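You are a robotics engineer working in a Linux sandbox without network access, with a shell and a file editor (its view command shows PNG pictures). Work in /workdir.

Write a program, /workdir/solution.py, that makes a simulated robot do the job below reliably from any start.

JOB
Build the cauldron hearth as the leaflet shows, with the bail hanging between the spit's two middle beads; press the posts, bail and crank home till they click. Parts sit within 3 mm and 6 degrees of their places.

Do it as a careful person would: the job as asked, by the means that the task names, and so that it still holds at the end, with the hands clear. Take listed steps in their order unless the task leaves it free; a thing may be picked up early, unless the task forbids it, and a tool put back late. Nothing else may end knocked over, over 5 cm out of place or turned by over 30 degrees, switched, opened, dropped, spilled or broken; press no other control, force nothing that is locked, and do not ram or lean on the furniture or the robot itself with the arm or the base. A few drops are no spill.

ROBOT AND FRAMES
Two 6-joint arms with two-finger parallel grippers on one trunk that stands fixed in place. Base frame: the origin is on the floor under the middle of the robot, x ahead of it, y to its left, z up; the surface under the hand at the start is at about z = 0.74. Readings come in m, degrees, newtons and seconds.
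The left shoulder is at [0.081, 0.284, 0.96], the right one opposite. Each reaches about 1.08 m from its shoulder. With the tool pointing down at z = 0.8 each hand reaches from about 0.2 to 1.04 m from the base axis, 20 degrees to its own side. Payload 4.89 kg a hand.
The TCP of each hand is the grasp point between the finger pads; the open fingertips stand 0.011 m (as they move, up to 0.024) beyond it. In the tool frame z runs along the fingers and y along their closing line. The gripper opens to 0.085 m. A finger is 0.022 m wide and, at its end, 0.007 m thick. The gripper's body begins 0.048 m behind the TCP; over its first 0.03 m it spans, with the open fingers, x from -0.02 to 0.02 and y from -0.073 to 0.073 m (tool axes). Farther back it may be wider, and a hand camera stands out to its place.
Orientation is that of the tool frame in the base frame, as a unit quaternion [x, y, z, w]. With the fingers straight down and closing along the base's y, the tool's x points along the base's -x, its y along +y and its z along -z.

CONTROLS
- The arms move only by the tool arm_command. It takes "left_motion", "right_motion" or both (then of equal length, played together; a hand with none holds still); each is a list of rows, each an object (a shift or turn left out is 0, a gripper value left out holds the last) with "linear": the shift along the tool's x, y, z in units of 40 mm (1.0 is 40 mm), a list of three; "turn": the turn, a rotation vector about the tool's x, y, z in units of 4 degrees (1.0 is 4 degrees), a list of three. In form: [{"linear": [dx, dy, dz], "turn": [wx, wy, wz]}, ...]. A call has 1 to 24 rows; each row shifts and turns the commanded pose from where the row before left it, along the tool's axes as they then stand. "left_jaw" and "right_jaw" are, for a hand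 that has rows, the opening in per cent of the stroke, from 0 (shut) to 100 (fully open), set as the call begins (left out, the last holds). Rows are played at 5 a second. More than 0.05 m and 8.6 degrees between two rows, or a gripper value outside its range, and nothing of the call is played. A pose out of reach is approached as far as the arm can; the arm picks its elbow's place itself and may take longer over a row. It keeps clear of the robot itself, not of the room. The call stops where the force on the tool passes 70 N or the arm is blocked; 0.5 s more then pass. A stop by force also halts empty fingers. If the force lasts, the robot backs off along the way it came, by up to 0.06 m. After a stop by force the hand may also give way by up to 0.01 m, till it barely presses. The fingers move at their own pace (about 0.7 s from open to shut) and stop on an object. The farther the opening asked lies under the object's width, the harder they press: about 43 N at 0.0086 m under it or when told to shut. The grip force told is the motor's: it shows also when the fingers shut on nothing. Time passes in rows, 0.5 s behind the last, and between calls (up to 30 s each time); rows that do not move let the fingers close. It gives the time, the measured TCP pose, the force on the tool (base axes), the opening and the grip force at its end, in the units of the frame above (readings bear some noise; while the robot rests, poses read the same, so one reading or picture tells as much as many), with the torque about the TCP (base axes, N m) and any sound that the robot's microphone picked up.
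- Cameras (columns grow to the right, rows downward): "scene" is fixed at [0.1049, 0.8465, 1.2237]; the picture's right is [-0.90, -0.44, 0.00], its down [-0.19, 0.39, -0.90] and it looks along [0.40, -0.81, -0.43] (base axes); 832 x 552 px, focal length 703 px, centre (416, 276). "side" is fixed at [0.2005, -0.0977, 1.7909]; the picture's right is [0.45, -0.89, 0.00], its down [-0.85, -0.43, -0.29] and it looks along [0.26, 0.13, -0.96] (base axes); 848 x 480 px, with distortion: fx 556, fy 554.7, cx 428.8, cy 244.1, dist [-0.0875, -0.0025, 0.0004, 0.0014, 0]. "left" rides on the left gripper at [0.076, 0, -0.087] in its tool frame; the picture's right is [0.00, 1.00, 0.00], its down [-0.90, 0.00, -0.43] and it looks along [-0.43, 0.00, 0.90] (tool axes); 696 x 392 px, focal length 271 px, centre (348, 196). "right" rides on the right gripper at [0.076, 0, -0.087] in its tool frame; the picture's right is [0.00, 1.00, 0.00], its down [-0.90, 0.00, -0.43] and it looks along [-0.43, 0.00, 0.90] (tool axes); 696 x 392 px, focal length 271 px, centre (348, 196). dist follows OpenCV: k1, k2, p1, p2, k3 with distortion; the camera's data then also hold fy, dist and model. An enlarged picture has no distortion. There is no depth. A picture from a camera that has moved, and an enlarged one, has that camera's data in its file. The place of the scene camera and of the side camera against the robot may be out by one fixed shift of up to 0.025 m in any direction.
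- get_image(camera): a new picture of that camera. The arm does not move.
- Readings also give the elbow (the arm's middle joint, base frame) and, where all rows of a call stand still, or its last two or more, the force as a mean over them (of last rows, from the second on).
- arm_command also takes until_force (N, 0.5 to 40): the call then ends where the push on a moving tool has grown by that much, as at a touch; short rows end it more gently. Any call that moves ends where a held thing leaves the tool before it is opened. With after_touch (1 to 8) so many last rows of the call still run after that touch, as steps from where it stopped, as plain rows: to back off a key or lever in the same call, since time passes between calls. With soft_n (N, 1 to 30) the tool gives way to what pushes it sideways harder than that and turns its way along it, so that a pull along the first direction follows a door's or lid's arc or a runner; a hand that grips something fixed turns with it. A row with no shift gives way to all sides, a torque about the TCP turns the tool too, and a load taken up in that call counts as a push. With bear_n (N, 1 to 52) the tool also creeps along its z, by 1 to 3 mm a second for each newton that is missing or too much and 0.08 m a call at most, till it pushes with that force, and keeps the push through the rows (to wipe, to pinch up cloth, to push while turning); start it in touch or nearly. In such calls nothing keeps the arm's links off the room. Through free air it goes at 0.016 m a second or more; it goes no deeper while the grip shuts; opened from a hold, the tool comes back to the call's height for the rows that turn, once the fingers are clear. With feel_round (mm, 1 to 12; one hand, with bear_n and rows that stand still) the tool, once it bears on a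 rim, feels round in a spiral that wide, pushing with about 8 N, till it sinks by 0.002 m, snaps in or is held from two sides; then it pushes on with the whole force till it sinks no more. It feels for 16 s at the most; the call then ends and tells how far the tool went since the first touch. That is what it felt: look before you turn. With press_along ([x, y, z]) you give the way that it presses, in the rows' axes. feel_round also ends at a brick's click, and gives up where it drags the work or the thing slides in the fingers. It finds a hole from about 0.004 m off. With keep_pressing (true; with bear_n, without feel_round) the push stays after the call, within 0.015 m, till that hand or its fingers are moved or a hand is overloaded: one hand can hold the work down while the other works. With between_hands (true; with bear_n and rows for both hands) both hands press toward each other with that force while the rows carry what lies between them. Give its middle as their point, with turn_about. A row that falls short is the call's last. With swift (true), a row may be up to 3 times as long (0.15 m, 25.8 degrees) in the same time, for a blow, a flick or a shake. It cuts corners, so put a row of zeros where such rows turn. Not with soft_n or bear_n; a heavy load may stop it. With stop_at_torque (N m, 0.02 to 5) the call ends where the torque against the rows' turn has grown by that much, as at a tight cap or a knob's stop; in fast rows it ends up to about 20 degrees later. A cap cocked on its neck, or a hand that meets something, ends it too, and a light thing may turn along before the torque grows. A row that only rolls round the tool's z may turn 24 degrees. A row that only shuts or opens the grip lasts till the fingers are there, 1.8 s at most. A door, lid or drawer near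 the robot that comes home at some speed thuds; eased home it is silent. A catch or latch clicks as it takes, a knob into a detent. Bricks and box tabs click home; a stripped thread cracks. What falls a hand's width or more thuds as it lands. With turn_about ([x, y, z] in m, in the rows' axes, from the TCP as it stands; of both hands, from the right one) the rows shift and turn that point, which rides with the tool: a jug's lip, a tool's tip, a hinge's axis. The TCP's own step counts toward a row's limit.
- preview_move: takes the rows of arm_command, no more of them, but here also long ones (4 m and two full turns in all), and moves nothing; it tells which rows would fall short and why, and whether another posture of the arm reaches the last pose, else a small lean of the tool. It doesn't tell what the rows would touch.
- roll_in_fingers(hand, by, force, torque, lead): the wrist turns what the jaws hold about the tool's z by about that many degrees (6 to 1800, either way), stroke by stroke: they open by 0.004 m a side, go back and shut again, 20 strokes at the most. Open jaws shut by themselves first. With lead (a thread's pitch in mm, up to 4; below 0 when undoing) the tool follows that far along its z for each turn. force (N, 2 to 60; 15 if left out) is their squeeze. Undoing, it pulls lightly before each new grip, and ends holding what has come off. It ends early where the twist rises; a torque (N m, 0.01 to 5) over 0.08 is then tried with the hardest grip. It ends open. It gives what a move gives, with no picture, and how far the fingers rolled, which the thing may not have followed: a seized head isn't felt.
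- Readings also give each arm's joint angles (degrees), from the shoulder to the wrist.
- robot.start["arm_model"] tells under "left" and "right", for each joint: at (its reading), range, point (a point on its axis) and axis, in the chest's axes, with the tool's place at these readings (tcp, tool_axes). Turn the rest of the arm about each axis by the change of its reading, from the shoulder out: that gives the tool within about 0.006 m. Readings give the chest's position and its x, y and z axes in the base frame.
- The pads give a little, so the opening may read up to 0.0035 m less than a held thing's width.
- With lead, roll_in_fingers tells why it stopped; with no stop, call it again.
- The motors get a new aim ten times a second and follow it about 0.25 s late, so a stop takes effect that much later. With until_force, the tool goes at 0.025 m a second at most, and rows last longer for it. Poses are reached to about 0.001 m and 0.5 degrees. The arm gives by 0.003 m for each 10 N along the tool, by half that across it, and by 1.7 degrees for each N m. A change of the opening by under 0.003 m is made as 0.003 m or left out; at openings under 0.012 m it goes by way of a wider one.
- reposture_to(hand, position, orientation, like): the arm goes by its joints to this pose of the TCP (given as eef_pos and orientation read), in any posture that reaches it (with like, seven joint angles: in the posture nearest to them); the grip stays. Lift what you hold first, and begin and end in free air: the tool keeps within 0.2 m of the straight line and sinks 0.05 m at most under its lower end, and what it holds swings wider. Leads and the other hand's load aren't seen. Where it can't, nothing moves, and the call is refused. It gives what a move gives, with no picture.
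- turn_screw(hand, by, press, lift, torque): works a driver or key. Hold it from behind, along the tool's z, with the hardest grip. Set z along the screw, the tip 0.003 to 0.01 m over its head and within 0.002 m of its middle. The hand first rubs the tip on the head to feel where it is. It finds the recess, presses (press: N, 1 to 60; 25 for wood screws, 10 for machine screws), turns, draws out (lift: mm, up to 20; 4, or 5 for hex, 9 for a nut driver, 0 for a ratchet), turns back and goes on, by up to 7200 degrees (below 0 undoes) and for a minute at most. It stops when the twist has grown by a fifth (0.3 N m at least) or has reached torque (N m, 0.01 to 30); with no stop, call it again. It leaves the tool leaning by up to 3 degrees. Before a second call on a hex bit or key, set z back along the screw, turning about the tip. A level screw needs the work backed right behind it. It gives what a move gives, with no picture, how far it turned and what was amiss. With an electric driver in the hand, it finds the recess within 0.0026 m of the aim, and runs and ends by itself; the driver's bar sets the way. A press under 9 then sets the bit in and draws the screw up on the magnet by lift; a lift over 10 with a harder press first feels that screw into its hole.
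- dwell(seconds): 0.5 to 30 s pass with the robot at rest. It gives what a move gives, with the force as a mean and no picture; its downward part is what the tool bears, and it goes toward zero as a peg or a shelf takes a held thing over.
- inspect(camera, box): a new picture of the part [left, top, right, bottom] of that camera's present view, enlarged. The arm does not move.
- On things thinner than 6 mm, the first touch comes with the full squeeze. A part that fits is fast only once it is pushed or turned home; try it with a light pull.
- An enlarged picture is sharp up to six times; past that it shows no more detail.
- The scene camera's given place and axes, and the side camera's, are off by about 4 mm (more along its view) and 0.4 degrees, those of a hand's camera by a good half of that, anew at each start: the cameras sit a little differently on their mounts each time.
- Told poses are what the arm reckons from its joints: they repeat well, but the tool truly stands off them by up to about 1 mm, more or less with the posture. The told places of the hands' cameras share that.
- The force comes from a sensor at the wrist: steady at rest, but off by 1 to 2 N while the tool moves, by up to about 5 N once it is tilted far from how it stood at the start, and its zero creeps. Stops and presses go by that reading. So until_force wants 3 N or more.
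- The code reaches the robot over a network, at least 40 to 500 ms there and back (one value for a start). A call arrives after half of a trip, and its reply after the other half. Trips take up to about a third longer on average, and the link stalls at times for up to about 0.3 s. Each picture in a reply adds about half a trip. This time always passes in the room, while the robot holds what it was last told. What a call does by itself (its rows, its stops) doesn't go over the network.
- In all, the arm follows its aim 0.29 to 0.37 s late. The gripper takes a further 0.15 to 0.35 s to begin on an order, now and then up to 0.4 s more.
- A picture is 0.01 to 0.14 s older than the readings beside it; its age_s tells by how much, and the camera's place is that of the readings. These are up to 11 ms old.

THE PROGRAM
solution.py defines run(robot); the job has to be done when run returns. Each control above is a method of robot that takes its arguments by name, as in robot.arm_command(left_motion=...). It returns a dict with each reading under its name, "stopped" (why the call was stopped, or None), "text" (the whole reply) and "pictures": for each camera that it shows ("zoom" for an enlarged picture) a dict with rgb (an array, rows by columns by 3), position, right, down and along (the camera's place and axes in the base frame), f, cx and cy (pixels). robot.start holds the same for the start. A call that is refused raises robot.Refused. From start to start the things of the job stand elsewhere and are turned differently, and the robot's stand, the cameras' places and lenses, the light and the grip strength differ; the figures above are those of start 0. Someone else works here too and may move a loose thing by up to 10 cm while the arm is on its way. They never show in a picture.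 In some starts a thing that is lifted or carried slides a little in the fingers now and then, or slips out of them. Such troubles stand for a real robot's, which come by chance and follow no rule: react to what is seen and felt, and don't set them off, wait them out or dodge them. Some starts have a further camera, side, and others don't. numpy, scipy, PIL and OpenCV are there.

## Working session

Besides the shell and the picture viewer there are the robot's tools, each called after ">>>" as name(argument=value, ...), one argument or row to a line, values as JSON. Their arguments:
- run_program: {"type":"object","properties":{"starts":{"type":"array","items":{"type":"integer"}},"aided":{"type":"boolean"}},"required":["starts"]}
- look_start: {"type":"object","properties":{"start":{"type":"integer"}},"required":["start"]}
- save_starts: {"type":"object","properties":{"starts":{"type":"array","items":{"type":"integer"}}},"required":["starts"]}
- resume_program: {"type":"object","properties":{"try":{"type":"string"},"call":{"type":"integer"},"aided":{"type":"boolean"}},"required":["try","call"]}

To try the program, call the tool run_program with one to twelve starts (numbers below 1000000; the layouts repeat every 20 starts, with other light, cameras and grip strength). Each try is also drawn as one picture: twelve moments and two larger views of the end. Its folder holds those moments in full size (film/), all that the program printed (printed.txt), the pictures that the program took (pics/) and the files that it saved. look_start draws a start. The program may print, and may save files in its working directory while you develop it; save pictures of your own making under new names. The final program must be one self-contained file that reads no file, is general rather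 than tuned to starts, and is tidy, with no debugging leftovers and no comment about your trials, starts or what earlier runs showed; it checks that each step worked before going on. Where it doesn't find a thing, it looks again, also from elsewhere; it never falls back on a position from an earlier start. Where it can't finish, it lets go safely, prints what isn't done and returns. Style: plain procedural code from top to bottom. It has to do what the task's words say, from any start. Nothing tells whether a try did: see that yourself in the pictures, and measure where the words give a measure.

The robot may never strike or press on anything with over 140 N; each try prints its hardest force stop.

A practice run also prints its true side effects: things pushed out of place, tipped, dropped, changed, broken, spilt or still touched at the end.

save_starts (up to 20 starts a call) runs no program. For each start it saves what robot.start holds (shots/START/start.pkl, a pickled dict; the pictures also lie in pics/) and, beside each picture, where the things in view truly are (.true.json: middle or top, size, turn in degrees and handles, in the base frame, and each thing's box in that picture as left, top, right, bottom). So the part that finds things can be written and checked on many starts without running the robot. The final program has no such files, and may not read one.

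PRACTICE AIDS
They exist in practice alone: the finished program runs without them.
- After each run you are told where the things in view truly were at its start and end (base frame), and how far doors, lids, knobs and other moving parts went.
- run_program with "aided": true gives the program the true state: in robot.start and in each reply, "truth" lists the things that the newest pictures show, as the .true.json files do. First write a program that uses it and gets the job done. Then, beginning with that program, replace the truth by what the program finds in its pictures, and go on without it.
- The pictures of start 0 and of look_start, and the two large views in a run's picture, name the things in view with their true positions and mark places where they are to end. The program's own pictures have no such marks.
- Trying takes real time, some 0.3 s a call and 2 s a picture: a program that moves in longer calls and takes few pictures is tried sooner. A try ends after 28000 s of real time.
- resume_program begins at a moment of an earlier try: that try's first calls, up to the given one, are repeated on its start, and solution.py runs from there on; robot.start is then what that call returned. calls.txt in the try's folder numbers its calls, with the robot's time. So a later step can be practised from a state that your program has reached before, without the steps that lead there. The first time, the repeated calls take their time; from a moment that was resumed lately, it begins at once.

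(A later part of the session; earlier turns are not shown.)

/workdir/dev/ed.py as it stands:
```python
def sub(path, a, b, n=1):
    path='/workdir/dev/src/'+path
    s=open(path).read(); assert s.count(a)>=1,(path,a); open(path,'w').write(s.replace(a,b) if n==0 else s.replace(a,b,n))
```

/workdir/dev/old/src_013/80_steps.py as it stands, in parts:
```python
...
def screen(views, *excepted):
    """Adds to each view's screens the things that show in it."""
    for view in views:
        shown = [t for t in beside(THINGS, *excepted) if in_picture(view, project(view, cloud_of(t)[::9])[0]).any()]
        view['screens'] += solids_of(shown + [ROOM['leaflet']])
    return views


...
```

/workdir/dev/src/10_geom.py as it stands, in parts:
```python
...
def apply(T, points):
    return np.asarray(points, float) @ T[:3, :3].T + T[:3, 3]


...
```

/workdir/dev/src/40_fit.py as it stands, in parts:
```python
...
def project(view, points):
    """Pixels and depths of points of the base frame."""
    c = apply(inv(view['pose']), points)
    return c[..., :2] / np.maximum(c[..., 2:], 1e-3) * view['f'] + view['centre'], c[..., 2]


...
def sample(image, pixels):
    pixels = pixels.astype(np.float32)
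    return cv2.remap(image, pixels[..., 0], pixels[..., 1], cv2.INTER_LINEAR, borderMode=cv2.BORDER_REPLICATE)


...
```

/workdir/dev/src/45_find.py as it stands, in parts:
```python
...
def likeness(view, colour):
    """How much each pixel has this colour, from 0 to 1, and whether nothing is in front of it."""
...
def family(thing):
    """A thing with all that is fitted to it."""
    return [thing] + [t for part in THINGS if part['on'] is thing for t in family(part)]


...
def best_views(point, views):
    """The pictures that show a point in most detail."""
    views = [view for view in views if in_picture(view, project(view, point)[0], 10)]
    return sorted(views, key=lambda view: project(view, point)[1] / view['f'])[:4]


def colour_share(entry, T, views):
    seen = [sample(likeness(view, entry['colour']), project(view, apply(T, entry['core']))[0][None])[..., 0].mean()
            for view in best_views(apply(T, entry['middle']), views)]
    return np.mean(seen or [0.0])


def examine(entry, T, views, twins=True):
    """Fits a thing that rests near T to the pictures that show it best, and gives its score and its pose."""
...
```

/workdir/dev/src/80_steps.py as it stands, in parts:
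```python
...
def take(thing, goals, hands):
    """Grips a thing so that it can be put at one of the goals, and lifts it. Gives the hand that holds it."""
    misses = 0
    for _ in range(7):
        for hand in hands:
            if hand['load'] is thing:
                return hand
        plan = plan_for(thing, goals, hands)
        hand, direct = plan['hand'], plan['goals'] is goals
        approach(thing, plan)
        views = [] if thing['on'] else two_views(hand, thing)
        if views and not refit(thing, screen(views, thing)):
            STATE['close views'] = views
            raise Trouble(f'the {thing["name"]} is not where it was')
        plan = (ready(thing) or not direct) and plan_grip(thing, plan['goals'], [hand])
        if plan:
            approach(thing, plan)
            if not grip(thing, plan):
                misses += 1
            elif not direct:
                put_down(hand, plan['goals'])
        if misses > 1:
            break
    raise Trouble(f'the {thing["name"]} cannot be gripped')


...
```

>>> run_program(
  starts=[17,18,19,20,21,22,23,24,25,26,27,36],
)

```text
start 17: the program ran to its end; ended at 1418 s after 772 calls; force stops 0; side effects: none; picture: runs/030_start17/film.png
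truly, at the start (base frame, m): hearth base middle [0.588, 0.087, 0.757], turned -89.0 degrees; fire light middle [0.459, 0.331, 0.762], turned 88.0 degrees; hearth stone middle [0.409, 0.387, 0.753], turned -6.0 degrees; hearth stone middle [0.555, 0.463, 0.747], turned 132.0 degrees; hearth stone middle [0.386, 0.466, 0.747], turned 121.0 degrees; hearth stone middle [0.401, 0.22, 0.753], turned 50.0 degrees; hearth stone middle [0.56, 0.224, 0.753], turned -138.0 degrees; small pumpkin middle [0.506, 0.354, 0.758], turned 167.0 degrees; small pumpkin middle [0.559, 0.402, 0.758], turned 62.0 degrees; toy broom middle [0.659, 0.314, 0.792], turned -89.0 degrees; headstone middle [0.658, 0.379, 0.771], turned -89.0 degrees; lugged cauldron middle [0.561, -0.088, 0.769], turned 1.0 degrees; potion plug middle [0.566, -0.283, 0.768], turned -58.0 degrees; beaded spit middle [0.453, 0.073, 0.762], turned -179.0 degrees; big spit gear middle [0.488, -0.215, 0.751], turned -39.0 degrees; little spit gear middle [0.484, -0.067, 0.751], turned -114.0 degrees
truly, at the end (base frame, m): hearth base middle [0.59, 0.087, 0.757], turned -89.0 degrees; fire light middle [0.59, 0.087, 0.773], turned 107.0 degrees; hearth stone middle [0.56, 0.107, 0.769], turned -102.0 degrees; hearth stone middle [0.562, 0.065, 0.769], turned 98.0 degrees; hearth stone middle [0.602, 0.053, 0.769], turned -45.0 degrees; hearth stone middle [0.6, 0.121, 0.769], turned 122.0 degrees; hearth stone middle [0.626, 0.088, 0.769], turned 175.0 degrees; small pumpkin middle [0.542, 0.162, 0.774], turned 142.0 degrees; small pumpkin middle [0.546, 0.01, 0.774], turned 95.0 degrees; toy broom middle [0.634, 0.164, 0.808], turned -105.0 degrees; headstone middle [0.64, 0.016, 0.777], turned -89.0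 degrees; lugged cauldron middle [0.561, -0.088, 0.769], turned 1.0 degrees; potion plug middle [0.561, -0.088, 0.782], turned -30.0 degrees; beaded spit middle [0.486, 0.401, 0.752], turned 150.0 degrees; big spit gear middle [0.488, -0.215, 0.751], turned -39.0 degrees; little spit gear middle [0.484, -0.068, 0.751], turned -114.0 degrees
Trying again, as the cauldron is not where it was.
Trying again, as the cauldron is not where it was.
Trying again, as the cauldron is not where it was.
Trying again, as the cauldron is not where it was.
Trying again, as the cauldron is not where it was.
Stopped, as the left hand was stopped: stopped in row 7 (left hand): the held thing left the tool; the commanded pose is now the measured one. Not done: spit with the cauldron, big gear, little gear, crank.

start 18: the program ran to its end; ended at 3554 s after 1817 calls; force stops 0; side effects: none; picture: runs/030_start18/film.png
truly, at the start (base frame, m): hearth base middle [0.634, -0.032, 0.757], turned -87.0 degrees; fire light middle [0.555, 0.244, 0.762], turned -130.0 degrees; hearth stone middle [0.429, 0.263, 0.753], turned 119.0 degrees; hearth stone middle [0.626, 0.184, 0.753], turned -68.0 degrees; hearth stone middle [0.516, 0.154, 0.753], turned 176.0 degrees; hearth stone middle [0.731, 0.322, 0.753], turned 176.0 degrees; hearth stone middle [0.752, 0.251, 0.753], turned -67.0 degrees; small pumpkin middle [0.436, 0.193, 0.758], turned 96.0 degrees; small pumpkin middle [0.516, 0.302, 0.758], turned 174.0 degrees; toy broom middle [0.695, 0.197, 0.792], turned -87.0 degrees; headstone middle [0.691, 0.262, 0.771], turned -87.0 degrees; lugged cauldron middle [0.544, -0.231, 0.769], turned -55.0 degrees; potion plug middle [0.814, -0.292, 0.77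], turned -168.0 degrees; beaded spit middle [0.5, -0.052, 0.762], turned -177.0 degrees; big spit gear middle [0.434, -0.041, 0.749], turned 53.0 degrees; little spit gear middle [0.645, -0.301, 0.751], turned -13.0 degrees
truly, at the end (base frame, m): hearth base middle [0.629, 0.009, 0.757], turned -85.0 degrees; fire light middle [0.629, 0.009, 0.773], turned -89.0 degrees; hearth stone middle [0.602, -0.015, 0.769], turned 177.0 degrees; hearth stone middle [0.665, 0.012, 0.769], turned -77.0 degrees; hearth stone middle [0.637, 0.044, 0.769], turned 80.0 degrees; hearth stone middle [0.643, -0.025, 0.769], turned 127.0 degrees; hearth stone middle [0.599, 0.027, 0.769], turned -84.0 degrees; small pumpkin middle [0.577, 0.08, 0.774], turned 69.0 degrees; small pumpkin middle [0.59, -0.071, 0.774], turned 148.0 degrees; toy broom middle [0.668, 0.088, 0.808], turned -73.0 degrees; headstone middle [0.683, -0.059, 0.777], turned -85.0 degrees; lugged cauldron middle [0.629, 0.009, 0.828], turned 5.0 degrees; potion plug middle [0.629, 0.009, 0.84], turned -145.0 degrees; beaded spit middle [0.63, -0.002, 0.894], turned -176.0 degrees; big spit gear middle [0.636, -0.071, 0.893], turned -175.0 degrees; little spit gear middle [0.637, -0.082, 0.893], turned -175.0 degrees
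Trying again, as the stone is not where it was.
Trying again, as the broom is not to be made out in the fingers.
Trying again, as the right hand was stopped: stopped in row 4 (right hand): the held thing left the tool; the commanded pose is now the measured one.
Trying again, as the crank does not come to its place on the spit.
Trying again, as the crank does not come to its place on the spit.
Trying again, as the crank does not come to its place on the spit.
Trying again, as the crank does not come to its place on the spit.
Stopped, as the crank does not come to its place on the spit. Not done: crank.

start 19: the program ran to its end; ended at 1535 s after 831 calls; force stops 0; side effects: none; picture: runs/030_start19/film.png
truly, at the start (base frame, m): hearth base middle [0.668, 0.038, 0.757], turned -92.0 degrees; fire light middle [0.682, 0.196, 0.762], turned 80.0 degrees; hearth stone middle [0.84, 0.316, 0.753], turned -90.0 degrees; hearth stone middle [0.486, 0.175, 0.753], turned 160.0 degrees; hearth stone middle [0.496, 0.228, 0.753], turned 85.0 degrees; hearth stone middle [0.58, 0.343, 0.753], turned 78.0 degrees; hearth stone middle [0.548, 0.387, 0.753], turned 10.0 degrees; small pumpkin middle [0.668, 0.405, 0.756], turned 118.0 degrees; small pumpkin middle [0.64, 0.354, 0.758], turned -3.0 degrees; toy broom middle [0.749, 0.261, 0.792], turned -92.0 degrees; headstone middle [0.751, 0.326, 0.771], turned -92.0 degrees; lugged cauldron middle [0.575, -0.141, 0.769], turned 141.0 degrees; potion plug middle [0.634, -0.333, 0.768], turned -14.0 degrees; beaded spit middle [0.533, 0.03, 0.762], turned 178.0 degrees; big spit gear middle [0.712, -0.283, 0.751], turned -24.0 degrees; little spit gear middle [0.773, -0.215, 0.751],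 turned -119.0 degrees
truly, at the end (base frame, m): hearth base middle [0.67, 0.038, 0.757], turned -92.0 degrees; fire light middle [0.67, 0.037, 0.773], turned 52.0 degrees; hearth stone middle [0.64, 0.017, 0.769], turned -179.0 degrees; hearth stone middle [0.706, 0.037, 0.769], turned 165.0 degrees; hearth stone middle [0.681, 0.071, 0.769], turned -20.0 degrees; hearth stone middle [0.641, 0.059, 0.769], turned 91.0 degrees; hearth stone middle [0.679, 0.003, 0.769], turned -31.0 degrees; small pumpkin middle [0.621, -0.037, 0.774], turned 57.0 degrees; small pumpkin middle [0.626, 0.114, 0.774], turned -14.0 degrees; toy broom middle [0.718, 0.112, 0.808], turned -87.0 degrees; headstone middle [0.716, -0.036, 0.777], turned -91.0 degrees; lugged cauldron middle [0.574, -0.142, 0.769], turned 141.0 degrees; potion plug middle [0.575, -0.142, 0.782], turned -9.0 degrees; beaded spit middle [0.539, 0.356, 0.752], turned -30.0 degrees; big spit gear middle [0.712, -0.283, 0.751], turned -24.0 degrees; little spit gear middle [0.773, -0.215, 0.751], turned -119.0 degrees
Trying again, as the cauldron is not where it was.
Trying again, as the cauldron is not where it was.
Trying again, as the cauldron is not where it was.
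Trying again, as the cauldron is not where it was.
Trying again, as the cauldron is not where it was.
Stopped, as the cauldron is not where it was. Not done: spit with the cauldron, big gear, little gear, crank.

start 20: the program ran to its end; ended at 1823 s after 861 calls; force stops 0; side effects: none; picture: runs/030_start20/film.png
truly, at the start (base frame, m): hearth base middle [0.484, 0.038, 0.757], turned -88.0 degrees; fire light middle [0.488, 0.403, 0.762], turned 132.0 degrees; hearth stone middle [0.292, 0.185, 0.753], turned -89.0 degrees; hearth stone middle [0.366, 0.327, 0.753], turned 49.0 degrees; hearth stone middle [0.306, 0.344, 0.753], turned -4.0 degrees; hearth stone middle [0.434, 0.346, 0.753], turned 168.0 degrees; hearth stone middle [0.38, 0.215, 0.753], turned -162.0 degrees; small pumpkin middle [0.308, 0.388, 0.758], turned -127.0 degrees; small pumpkin middle [0.281, 0.233, 0.756], turned 43.0 degrees; toy broom middle [0.552, 0.265, 0.792], turned -88.0 degrees; headstone middle [0.55, 0.33, 0.771], turned -88.0 degrees; lugged cauldron middle [0.459, -0.138, 0.769], turned 2.0 degrees; potion plug middle [0.545, -0.296, 0.77], turned 156.0 degrees; beaded spit middle [0.349, 0.022, 0.762], turned -178.0 degrees; big spit gear middle [0.296, -0.225, 0.75], turned -141.0 degrees; little spit gear middle [0.3, -0.31, 0.749], turned -63.0 degrees
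truly, at the end (base frame, m): hearth base middle [0.484, 0.036, 0.757], turned -88.0 degrees; fire light middle [0.484, 0.035, 0.773], turned 140.0 degrees; hearth stone middle [0.494, 0.07, 0.769], turned -157.0 degrees; hearth stone middle [0.455, 0.055, 0.769], turned 72.0 degrees; hearth stone middle [0.496, 0.001, 0.769], turned 58.0 degrees; hearth stone middle [0.455, 0.013, 0.769], turned 39.0 degrees; hearth stone middle [0.52, 0.037, 0.769], turned -162.0 degrees; small pumpkin middle [0.44, -0.042, 0.774], turned -168.0 degrees; small pumpkin middle [0.436, 0.11, 0.774], turned 38.0 degrees; toy broom middle [0.528, 0.112, 0.808], turned -77.0 degrees; headstone middle [0.534, -0.035, 0.777], turned -88.0 degrees; lugged cauldron middle [0.46, -0.138, 0.769], turned 1.0 degrees; potion plug middle [0.46, -0.138, 0.782], turned -148.0 degrees; beaded spit middle [0.375, 0.349, 0.752], turned -30.0 degrees; big spit gear middle [0.295, -0.225, 0.75], turned -141.0 degrees; little spit gear middle [0.3, -0.31, 0.749], turned -63.0 degrees
Trying again, as the pumpkin is not where it was.
Trying again, as the cauldron is not where it was.
Trying again, as the cauldron is not where it was.
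Trying again, as the cauldron is not where it was.
Trying again, as the cauldron is not where it was.
Trying again, as the cauldron is not where it was.
Stopped, as the cauldron is not where it was. Not done: spit with the cauldron, big gear, little gear, crank.

start 21: the program ran to its end; ended at 1729 s after 821 calls; force stops 0; side effects: none; picture: runs/030_start21/film.png
truly, at the start (base frame, m): hearth base middle [0.482, -0.022, 0.757], turned -88.0 degrees; fire light middle [0.605, 0.288, 0.762], turned -104.0 degrees; hearth stone middle [0.308, 0.312, 0.753], turned 152.0 degrees; hearth stone middle [0.52, 0.249, 0.753], turned 85.0 degrees; hearth stone middle [0.589, 0.238, 0.753], turned -179.0 degrees; hearth stone middle [0.346, 0.173, 0.753], turned 165.0 degrees; hearth stone middle [0.634, 0.221, 0.753], turned -163.0 degrees; small pumpkin middle [0.364, 0.113, 0.758], turned -10.0 degrees; small pumpkin middle [0.464, 0.134, 0.758], turned 56.0 degrees; toy broom middle [0.55, 0.206, 0.792], turned -88.0 degrees; headstone middle [0.548, 0.271, 0.771], turned -88.0 degrees; lugged cauldron middle [0.458, -0.197, 0.769], turned 2.0 degrees; potion plug middle [0.373, -0.262, 0.77], turned 62.0 degrees; beaded spit middle [0.348, -0.038, 0.762], turned -178.0 degrees; big spit gear middle [0.31, -0.182, 0.751], turned 178.0 degrees; little spit gear middle [0.471, -0.373, 0.751], turned -6.0 degrees
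truly, at the end (base frame, m): hearth base middle [0.483, -0.023, 0.757], turned -88.0 degrees; fire light middle [0.483, -0.023, 0.773], turned -130.0 degrees; hearth stone middle [0.496, -0.057, 0.769], turned -147.0 degrees; hearth stone middle [0.493, 0.011, 0.769], turned -7.0 degrees; hearth stone middle [0.453, -0.003, 0.769], turned 157.0 degrees; hearth stone middle [0.519, -0.022, 0.769], turned 162.0 degrees; hearth stone middle [0.455, -0.045, 0.769], turned 130.0 degrees; small pumpkin middle [0.439, -0.101, 0.774], turned -27.0 degrees; small pumpkin middle [0.434, 0.052, 0.774], turned 46.0 degrees; toy broom middle [0.527, 0.055, 0.808], turned -83.0 degrees; headstone middle [0.533, -0.093, 0.777], turned -88.0 degrees; lugged cauldron middle [0.459, -0.197, 0.769], turned 2.0 degrees; potion plug middle [0.458, -0.197, 0.782], turned 93.0 degrees; beaded spit middle [0.358, 0.286, 0.752], turned 150.0 degrees; big spit gear middle [0.31, -0.182, 0.751], turned 178.0 degrees; little spit gear middle [0.471, -0.373, 0.751], turned -6.0 degrees
Trying again, as the cauldron is not where it was.
Trying again, as the cauldron is not where it was.
Trying again, as the cauldron is not where it was.
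Trying again, as the cauldron is not where it was.
Trying again, as the cauldron is not where it was.
Stopped, as the cauldron is not where it was. Not done: spit with the cauldron, big gear, little gear, crank.

start 22: the program ran to its end; ended at 1612 s after 837 calls; force stops 0; side effects: none; picture: runs/030_start22/film.png
truly, at the start (base frame, m): hearth base middle [0.608, 0.067, 0.757], turned -93.0 degrees; fire light middle [0.552, 0.231, 0.762], turned -93.0 degrees; hearth stone middle [0.616, 0.218, 0.753], turned 76.0 degrees; hearth stone middle [0.443, 0.463, 0.747], turned 88.0 degrees; hearth stone middle [0.426, 0.314, 0.751], turned -66.0 degrees; hearth stone middle [0.749, 0.356, 0.753], turned 160.0 degrees; hearth stone middle [0.796, 0.334, 0.753], turned -116.0 degrees; small pumpkin middle [0.571, 0.338, 0.758], turned 23.0 degrees; small pumpkin middle [0.382, 0.266, 0.752], turned 125.0 degrees; toy broom middle [0.695, 0.288, 0.792], turned -93.0 degrees; headstone middle [0.698, 0.353, 0.771], turned -93.0 degrees; lugged cauldron middle [0.569, -0.106, 0.769], turned -3.0 degrees; potion plug middle [0.706, -0.26, 0.77], turned 132.0 degrees; beaded spit middle [0.473, 0.063, 0.762], turned 177.0 degrees; big spit gear middle [0.402, -0.034, 0.749], turned 66.0 degrees; little spit gear middle [0.509, 0.072, 0.751], turned 47.0 degrees
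truly, at the end (base frame, m): hearth base middle [0.609, 0.066, 0.757], turned -93.0 degrees; fire light middle [0.609, 0.066, 0.773], turned -62.0 degrees; hearth stone middle [0.645, 0.064, 0.769], turned 135.0 degrees; hearth stone middle [0.618, 0.031, 0.769], turned -66.0 degrees; hearth stone middle [0.582, 0.089, 0.769], turned -170.0 degrees; hearth stone middle [0.622, 0.1, 0.769], turned -135.0 degrees; hearth stone middle [0.579, 0.047, 0.769], turned -142.0 degrees; small pumpkin middle [0.568, 0.144, 0.774], turned -38.0 degrees; small pumpkin middle [0.559, -0.008, 0.774], turned 104.0 degrees; toy broom middle [0.659, 0.139, 0.808], turned -114.0 degrees; headstone middle [0.653, -0.008, 0.777], turned -94.0 degrees; lugged cauldron middle [0.569, -0.105, 0.769], turned -2.0 degrees; potion plug middle [0.569, -0.105, 0.782], turned 147.0 degrees; beaded spit middle [0.524, 0.387, 0.752], turned 150.0 degrees; big spit gear middle [0.402, -0.034, 0.749], turned 66.0 degrees; little spit gear middle [0.509, 0.072, 0.751], turned 47.0 degrees
Trying again, as the cauldron is not where it was.
Trying again, as the cauldron is not where it was.
Trying again, as the cauldron is not where it was.
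Trying again, as the cauldron is not where it was.
Trying again, as the cauldron is not where it was.
Stopped, as the cauldron is not where it was. Not done: spit with the cauldron, big gear, little gear, crank.

start 23: the program ran to its end; ended at 1682 s after 841 calls; force stops 0; side effects: none; picture: runs/030_start23/film.png
truly, at the start (base frame, m): hearth base middle [0.603, -0.16, 0.757], turned -90.0 degrees; fire light middle [0.534, 0.107, 0.762], turned -158.0 degrees; hearth stone middle [0.492, 0.169, 0.753], turned 143.0 degrees; hearth stone middle [0.624, -0.022, 0.753], turned 162.0 degrees; hearth stone middle [0.385, 0.179, 0.747], turned -172.0 degrees; hearth stone middle [0.731, 0.203, 0.752], turned -100.0 degrees; hearth stone middle [0.425, 0.055, 0.753], turned -29.0 degrees; small pumpkin middle [0.599, 0.165, 0.758], turned -170.0 degrees; small pumpkin middle [0.671, 0.205, 0.757], turned -119.0 degrees; toy broom middle [0.68, 0.065, 0.792], turned -90.0 degrees; headstone middle [0.68, 0.13, 0.771], turned -90.0 degrees; lugged cauldron middle [0.563, -0.321, 0.769], turned 90.0 degrees; potion plug middle [0.424, -0.249, 0.77], turned 179.0 degrees; beaded spit middle [0.468, -0.171, 0.762], turned 180.0 degrees; big spit gear middle [0.548, -0.522, 0.75], turned 94.0 degrees; little spit gear middle [0.436, -0.501, 0.751], turned 173.0 degrees
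truly, at the end (base frame, m): hearth base middle [0.604, -0.16, 0.757], turned -90.0 degrees; fire light middle [0.604, -0.16, 0.773], turned -119.0 degrees; hearth stone middle [0.575, -0.139, 0.769], turned 77.0 degrees; hearth stone middle [0.64, -0.16, 0.769], turned 154.0 degrees; hearth stone middle [0.575, -0.181, 0.769], turned 79.0 degrees; hearth stone middle [0.615, -0.195, 0.769], turned 149.0 degrees; hearth stone middle [0.616, -0.126, 0.769], turned 42.0 degrees; small pumpkin middle [0.559, -0.084, 0.774], turned 176.0 degrees; small pumpkin middle [0.558, -0.236, 0.774], turned -156.0 degrees; toy broom middle [0.651, -0.085, 0.808], turned -90.0 degrees; headstone middle [0.652, -0.233, 0.777], turned -90.0 degrees; lugged cauldron middle [0.563, -0.321, 0.769], turned 90.0 degrees; potion plug middle [0.563, -0.321, 0.782], turned -179.0 degrees; beaded spit middle [0.506, 0.155, 0.752], turned 150.0 degrees; big spit gear middle [0.549, -0.522, 0.75], turned 94.0 degrees; little spit gear middle [0.436, -0.501, 0.751], turned 173.0 degrees
Trying again, as the cauldron is not where it was.
Trying again, as the cauldron is not where it was.
Trying again, as the cauldron is not where it was.
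Trying again, as the cauldron is not where it was.
Trying again, as the cauldron is not where it was.
Stopped, as the cauldron is not where it was. Not done: spit with the cauldron, big gear, little gear, crank.

start 24: the program ran to its end; ended at 1449 s after 830 calls; force stops 0; side effects: none; picture: runs/030_start24/film.png
truly, at the start (base frame, m): hearth base middle [0.53, -0.107, 0.757], turned -90.0 degrees; fire light middle [0.577, 0.239, 0.762], turned -49.0 degrees; hearth stone middle [0.551, 0.153, 0.753], turned -166.0 degrees; hearth stone middle [0.418, 0.188, 0.753], turned -93.0 degrees; hearth stone middle [0.67, 0.258, 0.752], turned -66.0 degrees; hearth stone middle [0.35, 0.065, 0.753], turned -50.0 degrees; hearth stone middle [0.372, 0.143, 0.753], turned -153.0 degrees; small pumpkin middle [0.35, 0.239, 0.758], turned 124.0 degrees; small pumpkin middle [0.328, 0.148, 0.755], turned -179.0 degrees; toy broom middle [0.605, 0.118, 0.792], turned -90.0 degrees; headstone middle [0.605, 0.183, 0.771], turned -90.0 degrees; lugged cauldron middle [0.5, -0.282, 0.769], turned 0.0 degrees; potion plug middle [0.415, -0.254, 0.77], turned 95.0 degrees; beaded spit middle [0.395, -0.119, 0.762], turned 180.0 degrees; big spit gear middle [0.349, -0.413, 0.751], turned 24.0 degrees; little spit gear middle [0.661, -0.409, 0.751], turned 0.0 degrees
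truly, at the end (base frame, m): hearth base middle [0.531, -0.11, 0.757], turned -90.0 degrees; fire light middle [0.531, -0.11, 0.773], turned -24.0 degrees; hearth stone middle [0.568, -0.11, 0.769], turned -168.0 degrees; hearth stone middle [0.502, -0.131, 0.769], turned -42.0 degrees; hearth stone middle [0.543, -0.144, 0.769], turned 135.0 degrees; hearth stone middle [0.543, -0.076, 0.769], turned -138.0 degrees; hearth stone middle [0.502, -0.088, 0.769], turned -146.0 degrees; small pumpkin middle [0.485, -0.186, 0.774], turned 84.0 degrees; small pumpkin middle [0.486, -0.033, 0.774], turned 173.0 degrees; toy broom middle [0.578, -0.035, 0.808], turned -98.0 degrees; headstone middle [0.579, -0.182, 0.777], turned -90.0 degrees; lugged cauldron middle [0.5, -0.281, 0.769], turned 1.0 degrees; potion plug middle [0.501, -0.282, 0.782], turned 93.0 degrees; beaded spit middle [0.416, 0.206, 0.752], turned -30.0 degrees; big spit gear middle [0.349, -0.413, 0.751], turned 24.0 degrees; little spit gear middle [0.661, -0.409, 0.751], turned 0.0 degrees
Trying again, as the cauldron is not where it was.
Trying again, as the cauldron is not where it was.
Trying again, as the cauldron is not where it was.
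Trying again, as the cauldron is not where it was.
Trying again, as the cauldron is not where it was.
Stopped, as the cauldron is not where it was. Not done: spit with the cauldron, big gear, little gear, crank.

start 25: the program ran to its end; ended at 1628 s after 884 calls; force stops 0; side effects: none; picture: runs/030_start25/film.png
truly, at the start (base frame, m): hearth base middle [0.533, -0.092, 0.757], turned -91.0 degrees; fire light middle [0.364, 0.143, 0.762], turned -66.0 degrees; hearth stone middle [0.365, 0.237, 0.753], turned 146.0 degrees; hearth stone middle [0.359, 0.062, 0.753], turned 43.0 degrees; hearth stone middle [0.435, 0.264, 0.753], turned 147.0 degrees; hearth stone middle [0.556, 0.079, 0.753], turned -67.0 degrees; hearth stone middle [0.46, 0.312, 0.747], turned -55.0 degrees; small pumpkin middle [0.697, 0.172, 0.758], turned 119.0 degrees; small pumpkin middle [0.498, 0.057, 0.758], turned 97.0 degrees; toy broom middle [0.613, 0.131, 0.792], turned -91.0 degrees; headstone middle [0.615, 0.196, 0.771], turned -91.0 degrees; lugged cauldron middle [0.499, -0.267, 0.769], turned -1.0 degrees; potion plug middle [0.557, -0.393, 0.77], turned 27.0 degrees; beaded spit middle [0.397, -0.101, 0.762], turned 179.0 degrees; big spit gear middle [0.477, -0.41, 0.751], turned -124.0 degrees; little spit gear middle [0.343, -0.163, 0.751], turned -134.0 degrees
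truly, at the end (base frame, m): hearth base middle [0.534, -0.094, 0.757], turned -91.0 degrees; fire light middle [0.535, -0.094, 0.773], turned -12.0 degrees; hearth stone middle [0.505, -0.072, 0.769], turned 180.0 degrees; hearth stone middle [0.546, -0.061, 0.769], turned -49.0 degrees; hearth stone middle [0.504, -0.115, 0.769], turned -85.0 degrees; hearth stone middle [0.57, -0.095, 0.769], turned -77.0 degrees; hearth stone middle [0.545, -0.129, 0.769], turned 173.0 degrees; small pumpkin middle [0.487, -0.169, 0.774], turned 101.0 degrees; small pumpkin middle [0.49, -0.017, 0.774], turned 102.0 degrees; toy broom middle [0.582, -0.019, 0.808], turned -111.0 degrees; headstone middle [0.581, -0.167, 0.777], turned -92.0 degrees; lugged cauldron middle [0.498, -0.267, 0.769], turned -1.0 degrees; potion plug middle [0.499, -0.267, 0.782], turned 28.0 degrees; beaded spit middle [0.423, 0.226, 0.752], turned 150.0 degrees; big spit gear middle [0.477, -0.41, 0.751], turned -124.0 degrees; little spit gear middle [0.343, -0.163, 0.751], turned -134.0 degrees
Trying again, as the stone does not sit in its place.
Trying again, as the stone does not sit in its place.
Trying again, as the cauldron is not where it was.
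Trying again, as the left hand was stopped: stopped in row 17 (left hand): the held thing left the tool; the commanded pose is now the measured one.
Trying again, as the left hand was stopped: stopped in row 16 (left hand): the held thing left the tool; the commanded pose is now the measured one.
Trying again, as the cauldron is not where it was.
Trying again, as the cauldron is not where it was.
Stopped, as the cauldron is not where it was. Not done: spit with the cauldron, big gear, little gear, crank.

start 26: the program ran to its end; ended at 1508 s after 802 calls; force stops 0; side effects: none; picture: runs/030_start26/film.png
truly, at the start (base frame, m): hearth base middle [0.58, 0.093, 0.757], turned -90.0 degrees; fire light middle [0.531, 0.299, 0.762], turned -14.0 degrees; hearth stone middle [0.565, 0.416, 0.753], turned -117.0 degrees; hearth stone middle [0.404, 0.29, 0.753], turned -167.0 degrees; hearth stone middle [0.423, 0.34, 0.753], turned -141.0 degrees; hearth stone middle [0.477, 0.242, 0.753], turned -164.0 degrees; hearth stone middle [0.755, 0.384, 0.753], turned -162.0 degrees; small pumpkin middle [0.704, 0.336, 0.758], turned 29.0 degrees; small pumpkin middle [0.457, 0.458, 0.757], turned 8.0 degrees; toy broom middle [0.655, 0.318, 0.792], turned -90.0 degrees; headstone middle [0.655, 0.383, 0.771], turned -90.0 degrees; lugged cauldron middle [0.524, -0.075, 0.769], turned 73.0 degrees; potion plug middle [0.432, -0.235, 0.77], turned -41.0 degrees; beaded spit middle [0.445, 0.081, 0.762], turned 180.0 degrees; big spit gear middle [0.383, 0.083, 0.749], turned 78.0 degrees; little spit gear middle [0.699, -0.237, 0.751], turned -127.0 degrees
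truly, at the end (base frame, m): hearth base middle [0.582, 0.092, 0.757], turned -91.0 degrees; fire light middle [0.581, 0.091, 0.773], turned -2.0 degrees; hearth stone middle [0.553, 0.113, 0.769], turned -138.0 degrees; hearth stone middle [0.593, 0.126, 0.769], turned 80.0 degrees; hearth stone middle [0.552, 0.071, 0.769], turned -154.0 degrees; hearth stone middle [0.618, 0.091, 0.769], turned -162.0 degrees; hearth stone middle [0.592, 0.057, 0.769], turned 57.0 degrees; small pumpkin middle [0.537, 0.168, 0.774], turned -35.0 degrees; small pumpkin middle [0.535, 0.016, 0.774], turned -22.0 degrees; toy broom middle [0.628, 0.167, 0.808], turned -110.0 degrees; headstone middle [0.629, 0.019, 0.777], turned -90.0 degrees; lugged cauldron middle [0.582, 0.093, 0.828], turned 180.0 degrees; potion plug middle [0.582, 0.093, 0.84], turned 91.0 degrees; beaded spit middle [0.581, 0.08, 0.894], turned 179.0 degrees; big spit gear middle [0.581, 0.011, 0.893], turned -1.0 degrees; little spit gear middle [0.58, 0.0, 0.893], turned -1.0 degrees
Trying again, as the stone is not where it was.
The hearth is built.

start 27: the program ran to its end; ended at 1448 s after 783 calls; force stops 0; side effects: none; picture: runs/030_start27/film.png
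truly, at the start (base frame, m): hearth base middle [0.431, -0.063, 0.757], turned -89.0 degrees; fire light middle [0.242, 0.301, 0.76], turned 91.0 degrees; hearth stone middle [0.467, 0.21, 0.753], turned -153.0 degrees; hearth stone middle [0.337, 0.237, 0.753], turned 86.0 degrees; hearth stone middle [0.269, 0.118, 0.753], turned -170.0 degrees; hearth stone middle [0.461, 0.111, 0.753], turned 159.0 degrees; hearth stone middle [0.282, 0.047, 0.753], turned -146.0 degrees; small pumpkin middle [0.547, 0.274, 0.758], turned 39.0 degrees; small pumpkin middle [0.388, 0.266, 0.758], turned -91.0 degrees; toy broom middle [0.501, 0.164, 0.792], turned -89.0 degrees; headstone middle [0.499, 0.229, 0.771], turned -89.0 degrees; lugged cauldron middle [0.384, -0.227, 0.769], turned 143.0 degrees; potion plug middle [0.248, -0.148, 0.77], turned -74.0 degrees; beaded spit middle [0.297, -0.078, 0.762], turned -179.0 degrees; big spit gear middle [0.294, -0.382, 0.751], turned -144.0 degrees; little spit gear middle [0.362, -0.418, 0.751], turned -95.0 degrees
truly, at the end (base frame, m): hearth base middle [0.432, -0.063, 0.757], turned -88.0 degrees; fire light middle [0.432, -0.063, 0.773], turned 34.0 degrees; hearth stone middle [0.404, -0.085, 0.769], turned -105.0 degrees; hearth stone middle [0.444, -0.097, 0.769], turned -39.0 degrees; hearth stone middle [0.402, -0.043, 0.769], turned -111.0 degrees; hearth stone middle [0.468, -0.063, 0.769], turned 179.0 degrees; hearth stone middle [0.442, -0.029, 0.769], turned 131.0 degrees; small pumpkin middle [0.388, -0.14, 0.774], turned -11.0 degrees; small pumpkin middle [0.384, 0.011, 0.774], turned -121.0 degrees; toy broom middle [0.476, 0.014, 0.808], turned -112.0 degrees; headstone middle [0.482, -0.134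, 0.777], turned -88.0 degrees; lugged cauldron middle [0.384, -0.227, 0.769], turned 143.0 degrees; potion plug middle [0.384, -0.227, 0.782], turned -126.0 degrees; beaded spit middle [0.537, 0.512, 0.746], turned -84.0 degrees; big spit gear middle [0.293, -0.383, 0.751], turned -144.0 degrees; little spit gear middle [0.362, -0.418, 0.751], turned -95.0 degrees
Trying again, as the cauldron is not where it was.
Trying again, as the cauldron is not where it was.
Trying again, as the cauldron is not where it was.
Trying again, as the cauldron is not where it was.
Trying again, as the cauldron is not where it was.
Stopped, as the cauldron is not where it was. Not done: spit with the cauldron, big gear, little gear, crank.
The left hand is not clear, as the left hand was stopped: stopped in row 6 (left hand): the held thing left the tool; the commanded pose is now the measured one.

start 36: the program ran to its end; ended at 1453 s after 781 calls; force stops 0; side effects: none; picture: runs/030_start36/film.png
truly, at the start (base frame, m): hearth base middle [0.43, 0.143, 0.757], turned -90.0 degrees; fire light middle [0.339, 0.494, 0.762], turned 65.0 degrees; hearth stone middle [0.304, 0.373, 0.753], turned 26.0 degrees; hearth stone middle [0.554, 0.412, 0.753], turned 68.0 degrees; hearth stone middle [0.248, 0.249, 0.753], turned -111.0 degrees; hearth stone middle [0.46, 0.469, 0.753], turned -113.0 degrees; hearth stone middle [0.243, 0.365, 0.753], turned -108.0 degrees; small pumpkin middle [0.43, 0.333, 0.758], turned 55.0 degrees; small pumpkin middle [0.357, 0.32, 0.758], turned 116.0 degrees; toy broom middle [0.505, 0.368, 0.792], turned -90.0 degrees; headstone middle [0.505, 0.433, 0.771], turned -90.0 degrees; lugged cauldron middle [0.354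, -0.018, 0.769], turned 72.0 degrees; potion plug middle [0.399, -0.2, 0.77], turned -8.0 degrees; beaded spit middle [0.295, 0.131, 0.762], turned 180.0 degrees; big spit gear middle [0.527, 0.099, 0.751], turned -95.0 degrees; little spit gear middle [0.348, -0.101, 0.751], turned 171.0 degrees
truly, at the end (base frame, m): hearth base middle [0.432, 0.141, 0.757], turned -90.0 degrees; fire light middle [0.432, 0.142, 0.773], turned -32.0 degrees; hearth stone middle [0.443, 0.175, 0.769], turned -15.0 degrees; hearth stone middle [0.403, 0.12, 0.769], turned 126.0 degrees; hearth stone middle [0.468, 0.141, 0.769], turned 151.0 degrees; hearth stone middle [0.443, 0.107, 0.769], turned 70.0 degrees; hearth stone middle [0.403, 0.162, 0.769], turned -97.0 degrees; small pumpkin middle [0.386, 0.217, 0.774], turned 32.0 degrees; small pumpkin middle [0.386, 0.066, 0.774], turned 66.0 degrees; toy broom middle [0.479, 0.217, 0.808], turned -109.0 degrees; headstone middle [0.479, 0.069, 0.777], turned -91.0 degrees; lugged cauldron middle [0.431, 0.142, 0.828], turned 0.0 degrees; potion plug middle [0.432, 0.142, 0.84], turned -32.0 degrees; beaded spit middle [0.431, 0.13, 0.894], turned 180.0 degrees; big spit gear middle [0.431, 0.061, 0.893], turned 0.0 degrees; little spit gear middle [0.431, 0.05, 0.893], turned -180.0 degrees
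Trying again, as the pumpkin is not where it was.
The hearth is built.
```

```bash
cd /workdir/runs; grep -a -A14 "STEP spit" 030_start19/log.txt | cut -c1-220; echo; grep -a -A8 "STEP spit" 030_start26/log.txt | cut -c1-220;  grep -a -A8 "STEP spit" 025_start11/log.txt | cut -c1-220; ls 030_start19/*measure_spit*.jpg | head -2
```

```text
[839s c488] STEP spit with the cauldron
[856s c494] refit spit 0.76 0.46 moved [-0.007  0.551  0.051] tilt 90.1 1 
[858s c495] grip spit left cost 1.19 tilt 15 [ 0.53  -0.055  0.778] in part [-0.966  0.    -0.259] 0.0033
[864s c499] closed 0.0028 31.8 [ 1.5   0.68 -0.49] [0.025 0.164 0.013]
[887s c509] refit cauldron 0.75 0.12 moved [ 0.057 -0.084 -0.022] tilt 0.1 1 
[887s c509] TROUBLE the cauldron is not where it was ['attempt', 'hang', 'hook', 'take']
[889s c510] put down spit [0.532 0.346 0.756] tilt 90 tool 15
[900s c515]   let go at [ 0.1 -0.3 -3.4  0.1  0.  -0.4] 5.6
[957s c551] refit cauldron 0.67 0.39 moved [ 0.051 -0.048  0.018] tilt 0.1 8 
[957s c551] refit spit 0.89 0.79 moved [-4.32   2.383  0.975] tilt 90.2 1 
[957s c551] refit big gear 0.93 0.6 moved [ 0.16  -0.026  0.003] tilt 0.1 1 
[957s c551] refit crank 0.85 0.7 moved [ 0.13  -0.103 -0.006] tilt 89.8 1 
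[957s c551] refit little gear 0.79 0.71 moved [-0.026 -0.061 -0.   ] tilt 0.0 1 
[979s c558] refit spit 0.89 0.51 moved [ 1.042  0.049 -0.788] tilt 90.6 1 
[981s c559] grip spit left cost 1.33 tilt 16 [0.578 0.433 0.768] in part [-0.966  0.    -0.259] 0.0033

[946s c518] STEP spit with the cauldron
[971s c529] refit spit 0.8 0.47 moved [ 0.096 -0.33   0.034] tilt 90.0 1 
[973s c530] grip spit left cost 1.22 tilt 15 [ 0.444 -0.004  0.778] in part [-0.966  0.    -0.259] 0.0033
[980s c534] closed 0.0029 26.4 [ 1.19 -0.64 -0.86] [ 0.295  0.289 -0.519]
[993s c539] measure_ spit [0.97 0.89] [0.82 0.71] part [-0.5  0.2 -0.4  0.6 -0.1 -0. ] host [-0.5 -0.2 -1.1  0.1  0.  -0.3] 0 5
[1002s c543] measure_ spit [0.84 0.9 ] [0.81 0.72] part [ 0.1 -0.3  0.2 -0.8  0.3  0. ] host [ 0.  -0.4 -0.8  0.1  0.1 -0. ] 0 5
[1012s c549] measure_ spit [0.96 0.89] [0.81 0.7 ] part [ 0.2  0.3 -0.5  1.9 -0.7  0.1] host [ 0.4  1.3 -1.5  0.4  0.   0.3] 0 5
[1040s c559] measure_ spit [0.94 0.9 ] [0.81 0.7 ] part [-0.3  0.   0.5 -0.1  0.2  0.1] host [-0.9 -0.4 -0.3  0.   0.2 -0. ] 0 1
[1042s c562] measure_ spit [0.96 0.89] [0.81 0.71] part [-0.1 -0.2 -0.1 -0.1 -0.1  0.1] host [ 0.3 -0.1 -0.3  0.   0.2 -0. ] 0 1
[814s c481] STEP spit with the cauldron
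[838s c493] refit spit 0.77 0.48 moved [-0.08   0.021  0.014] tilt 90.0 1
[841s c494] grip spit left cost 1.24 tilt 15 [ 0.487 -0.121  0.778] in part [-0.966  0.    -0.259] 0.0033
[847s c498] closed 0.0029 [ 0.68 -0.68  1.87] [-0.382  0.266 -0.712]
[870s c507] refit cauldron 0.71 0.19 moved [-0.01   0.427  0.03 ] tilt 0.1 1
[876s c510] grip cauldron right cost 0.02 tilt 0 [ 0.596 -0.193  0.845] in part [ 0.  0. -1.] 0.0028
[882s c514] closed 0.0029 [ 0.01 -0.02  0.77] [-0.359 -0.133  0.011]
[885s c515] put down cauldron [ 0.488 -0.233  0.745] tilt 0 tool 0
[893s c519]   let go at [ 0.6  0.5  0.7 -0.1  0.3 -0.1] 74.5ls: cannot access '030_start19/*measure_spit*.jpg': No such file or directory
```

```bash
cd /workdir/dev; python3 - <<'E'
from ed import sub
sub('45_find.py','''def colour_share(entry, T, views):
    seen = [sample(likeness(view, entry['colour']), project(view, apply(T, entry['core']))[0][None])[..., 0].mean()
            for view in best_views(apply(T, entry['middle']), views)]
    return np.mean(seen or [0.0])
''','''def colour_share(entry, T, views):
    """How much of a thing at T has its colour in the pictures, of what they show of it."""
    seen = [sample(likeness(view, entry['colour']), project(view, apply(T, entry['core']))[0][None]).mean((0, 1))
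            for view in best_views(apply(T, entry['middle']), views)]
    coloured, shown = np.mean(seen or [(0.0, 1.0)], axis=0)
    return coloured / max(shown, 0.3)
''')
sub('80_steps.py',"screen(views, thing)):","screen(views, *family(thing))):")
E
cd ../runs; grep -ac "grip cauldron" 025_start*/log.txt | tr '\n' ' '; echo; for r in 030_start*; do grep -a -B2 "TROUBLE" $r/log.txt | grep -av "cauldron\|^--" | grep -a -B2 TROUBLE | grep -av "^--" | cut -c1-200 | sed "s/^/${r#030_start} /; s/the commanded pose is now the measured one//; s/stopped: stopped//"; done | grep -av "STOP\|^18 .*\(3[0-9][0-9][0-9]\|2[3-9][0-9][0-9]\)s"; ls -l --time-style=+%H:%M 030_start*/log.txt | awk '{printf "%s ", $6}'
```

```text
025_start0/log.txt:0 025_start10/log.txt:0 025_start11/log.txt:1 025_start14/log.txt:1 025_start15/log.txt:1 025_start16/log.txt:0 
17 [1404s c763] closed 0.0031 37.6 [-1.59  0.43  1.4 ] [-0.546 -0.102 -0.875]
17 [1405s c764] TROUBLE the left hand was  in row 7 (left hand): the held thing left the tool;  ['attempt', 'hang', 'take', 'grip', 'carry', 'swe
18 [362s c186] STEP stone
18 [371s c190] refit stone 0.22 0.09 moved [-2.552 -3.952 -0.789] tilt 0.0 2 
18 [371s c190] TROUBLE the stone is not where it was ['attempt', 'fit_in', 'take']
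18 [591s c299] closed 0.0049 27.5 [0.22 0.74 0.67] [ 0.401 -0.616 -0.017]
18 [597s c303] measure_ broom [0.41 0.19] [0.81 0.88] part [-0.9 -0.5  0.9 -0.6 -0.1  0.2] host [-0.1  0.  -0.2  0.1 -0.1  0. ] 0 5
18 [597s c303] TROUBLE the broom is not to be made out in the fingers ['attempt', 'fit_in', 'insert', 'line_up', 'measure']
18 [1432s c758] closed 0.0308 30.4 [-0.16  0.74  0.54] [-0.218  0.141 -0.997]
18 [1436s c760] TROUBLE the right hand was  in row 4 (right hand): the held thing left the tool;  ['attempt', 'slide_on', 'start_on', 'line_up', 
18 [1926s c1005]   push 2.6 [ 0.3  0.  -0.3] [-0.2 -1.7  0. ] 18.5 False
18 [1928s c1006]   push 0.2 [-0.1 -0.  -0.3] [-0.2 -1.7  0. ] 18.2 False
18 [1945s c1014] TROUBLE the crank does not come to its place on the spit ['attempt', 'slide_on']
20 [649s c330] STEP pumpkin
20 [661s c337] refit pumpkin 0.05 0.0 moved [5.085 2.257 0.619] tilt 0.5 2 
20 [661s c337] TROUBLE the pumpkin is not where it was ['attempt', 'fit_in', 'take']
25 [350s c197] sits_ stone [0.19 0.42] [0.84 0.91] part [  4.7   6.7   3.5 -12.2   1.8   2. ] host [-0.  -0.  -0.5  0.  -0.1 -0. ] 1 2
25 [350s c197] SITS stone None
25 [350s c197] TROUBLE the stone does not sit in its place ['attempt', 'fit_in']
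25 [534s c285] sits_ stone [0.2  0.37] [0.73 0.92] part [ 4.5 -4.6  3.9 14.8  3.7  1.3] host [-0.  0.  0.  0. -0.  0.] 1 2
25 [534s c285] SITS stone None
25 [534s c285] TROUBLE the stone does not sit in its place ['attempt', 'fit_in']
25 [1156s c639] put down spit [0.417 0.214 0.755] tilt 90 tool 15
25 [1160s c640] TROUBLE the left hand was  in row 17 (left hand): the held thing left the tool;  ['attempt', 'get_clear', 'set_aside', 'put_down'
25 [1257s c689] closed 0.0032 28.5 [-0.68 -0.16  0.72] [ 0.19  -0.253 -1.27 ]
25 [1270s c692] TROUBLE the left hand was  in row 16 (left hand): the held thing left the tool;  ['attempt', 'hang', 'hook', 'take', 'approach', 
26 [296s c157] MISSED stone
26 [302s c162] refit stone 0.09 0.04 moved [-0.079  1.163 -0.004] tilt 0.0 2 
26 [302s c162] TROUBLE the stone is not where it was ['attempt', 'fit_in', 'take']
36 [526s c286] STEP pumpkin
36 [536s c293] refit pumpkin 0.13 0.0 moved [0.98  0.859 0.009] tilt 0.0 2 
36 [536s c293] TROUBLE the pumpkin is not where it was ['attempt', 'fit_in', 'take']
03:15 06:07 03:18 03:23 03:23 03:18 03:20 03:15 03:23 03:29 03:15 03:30 
```

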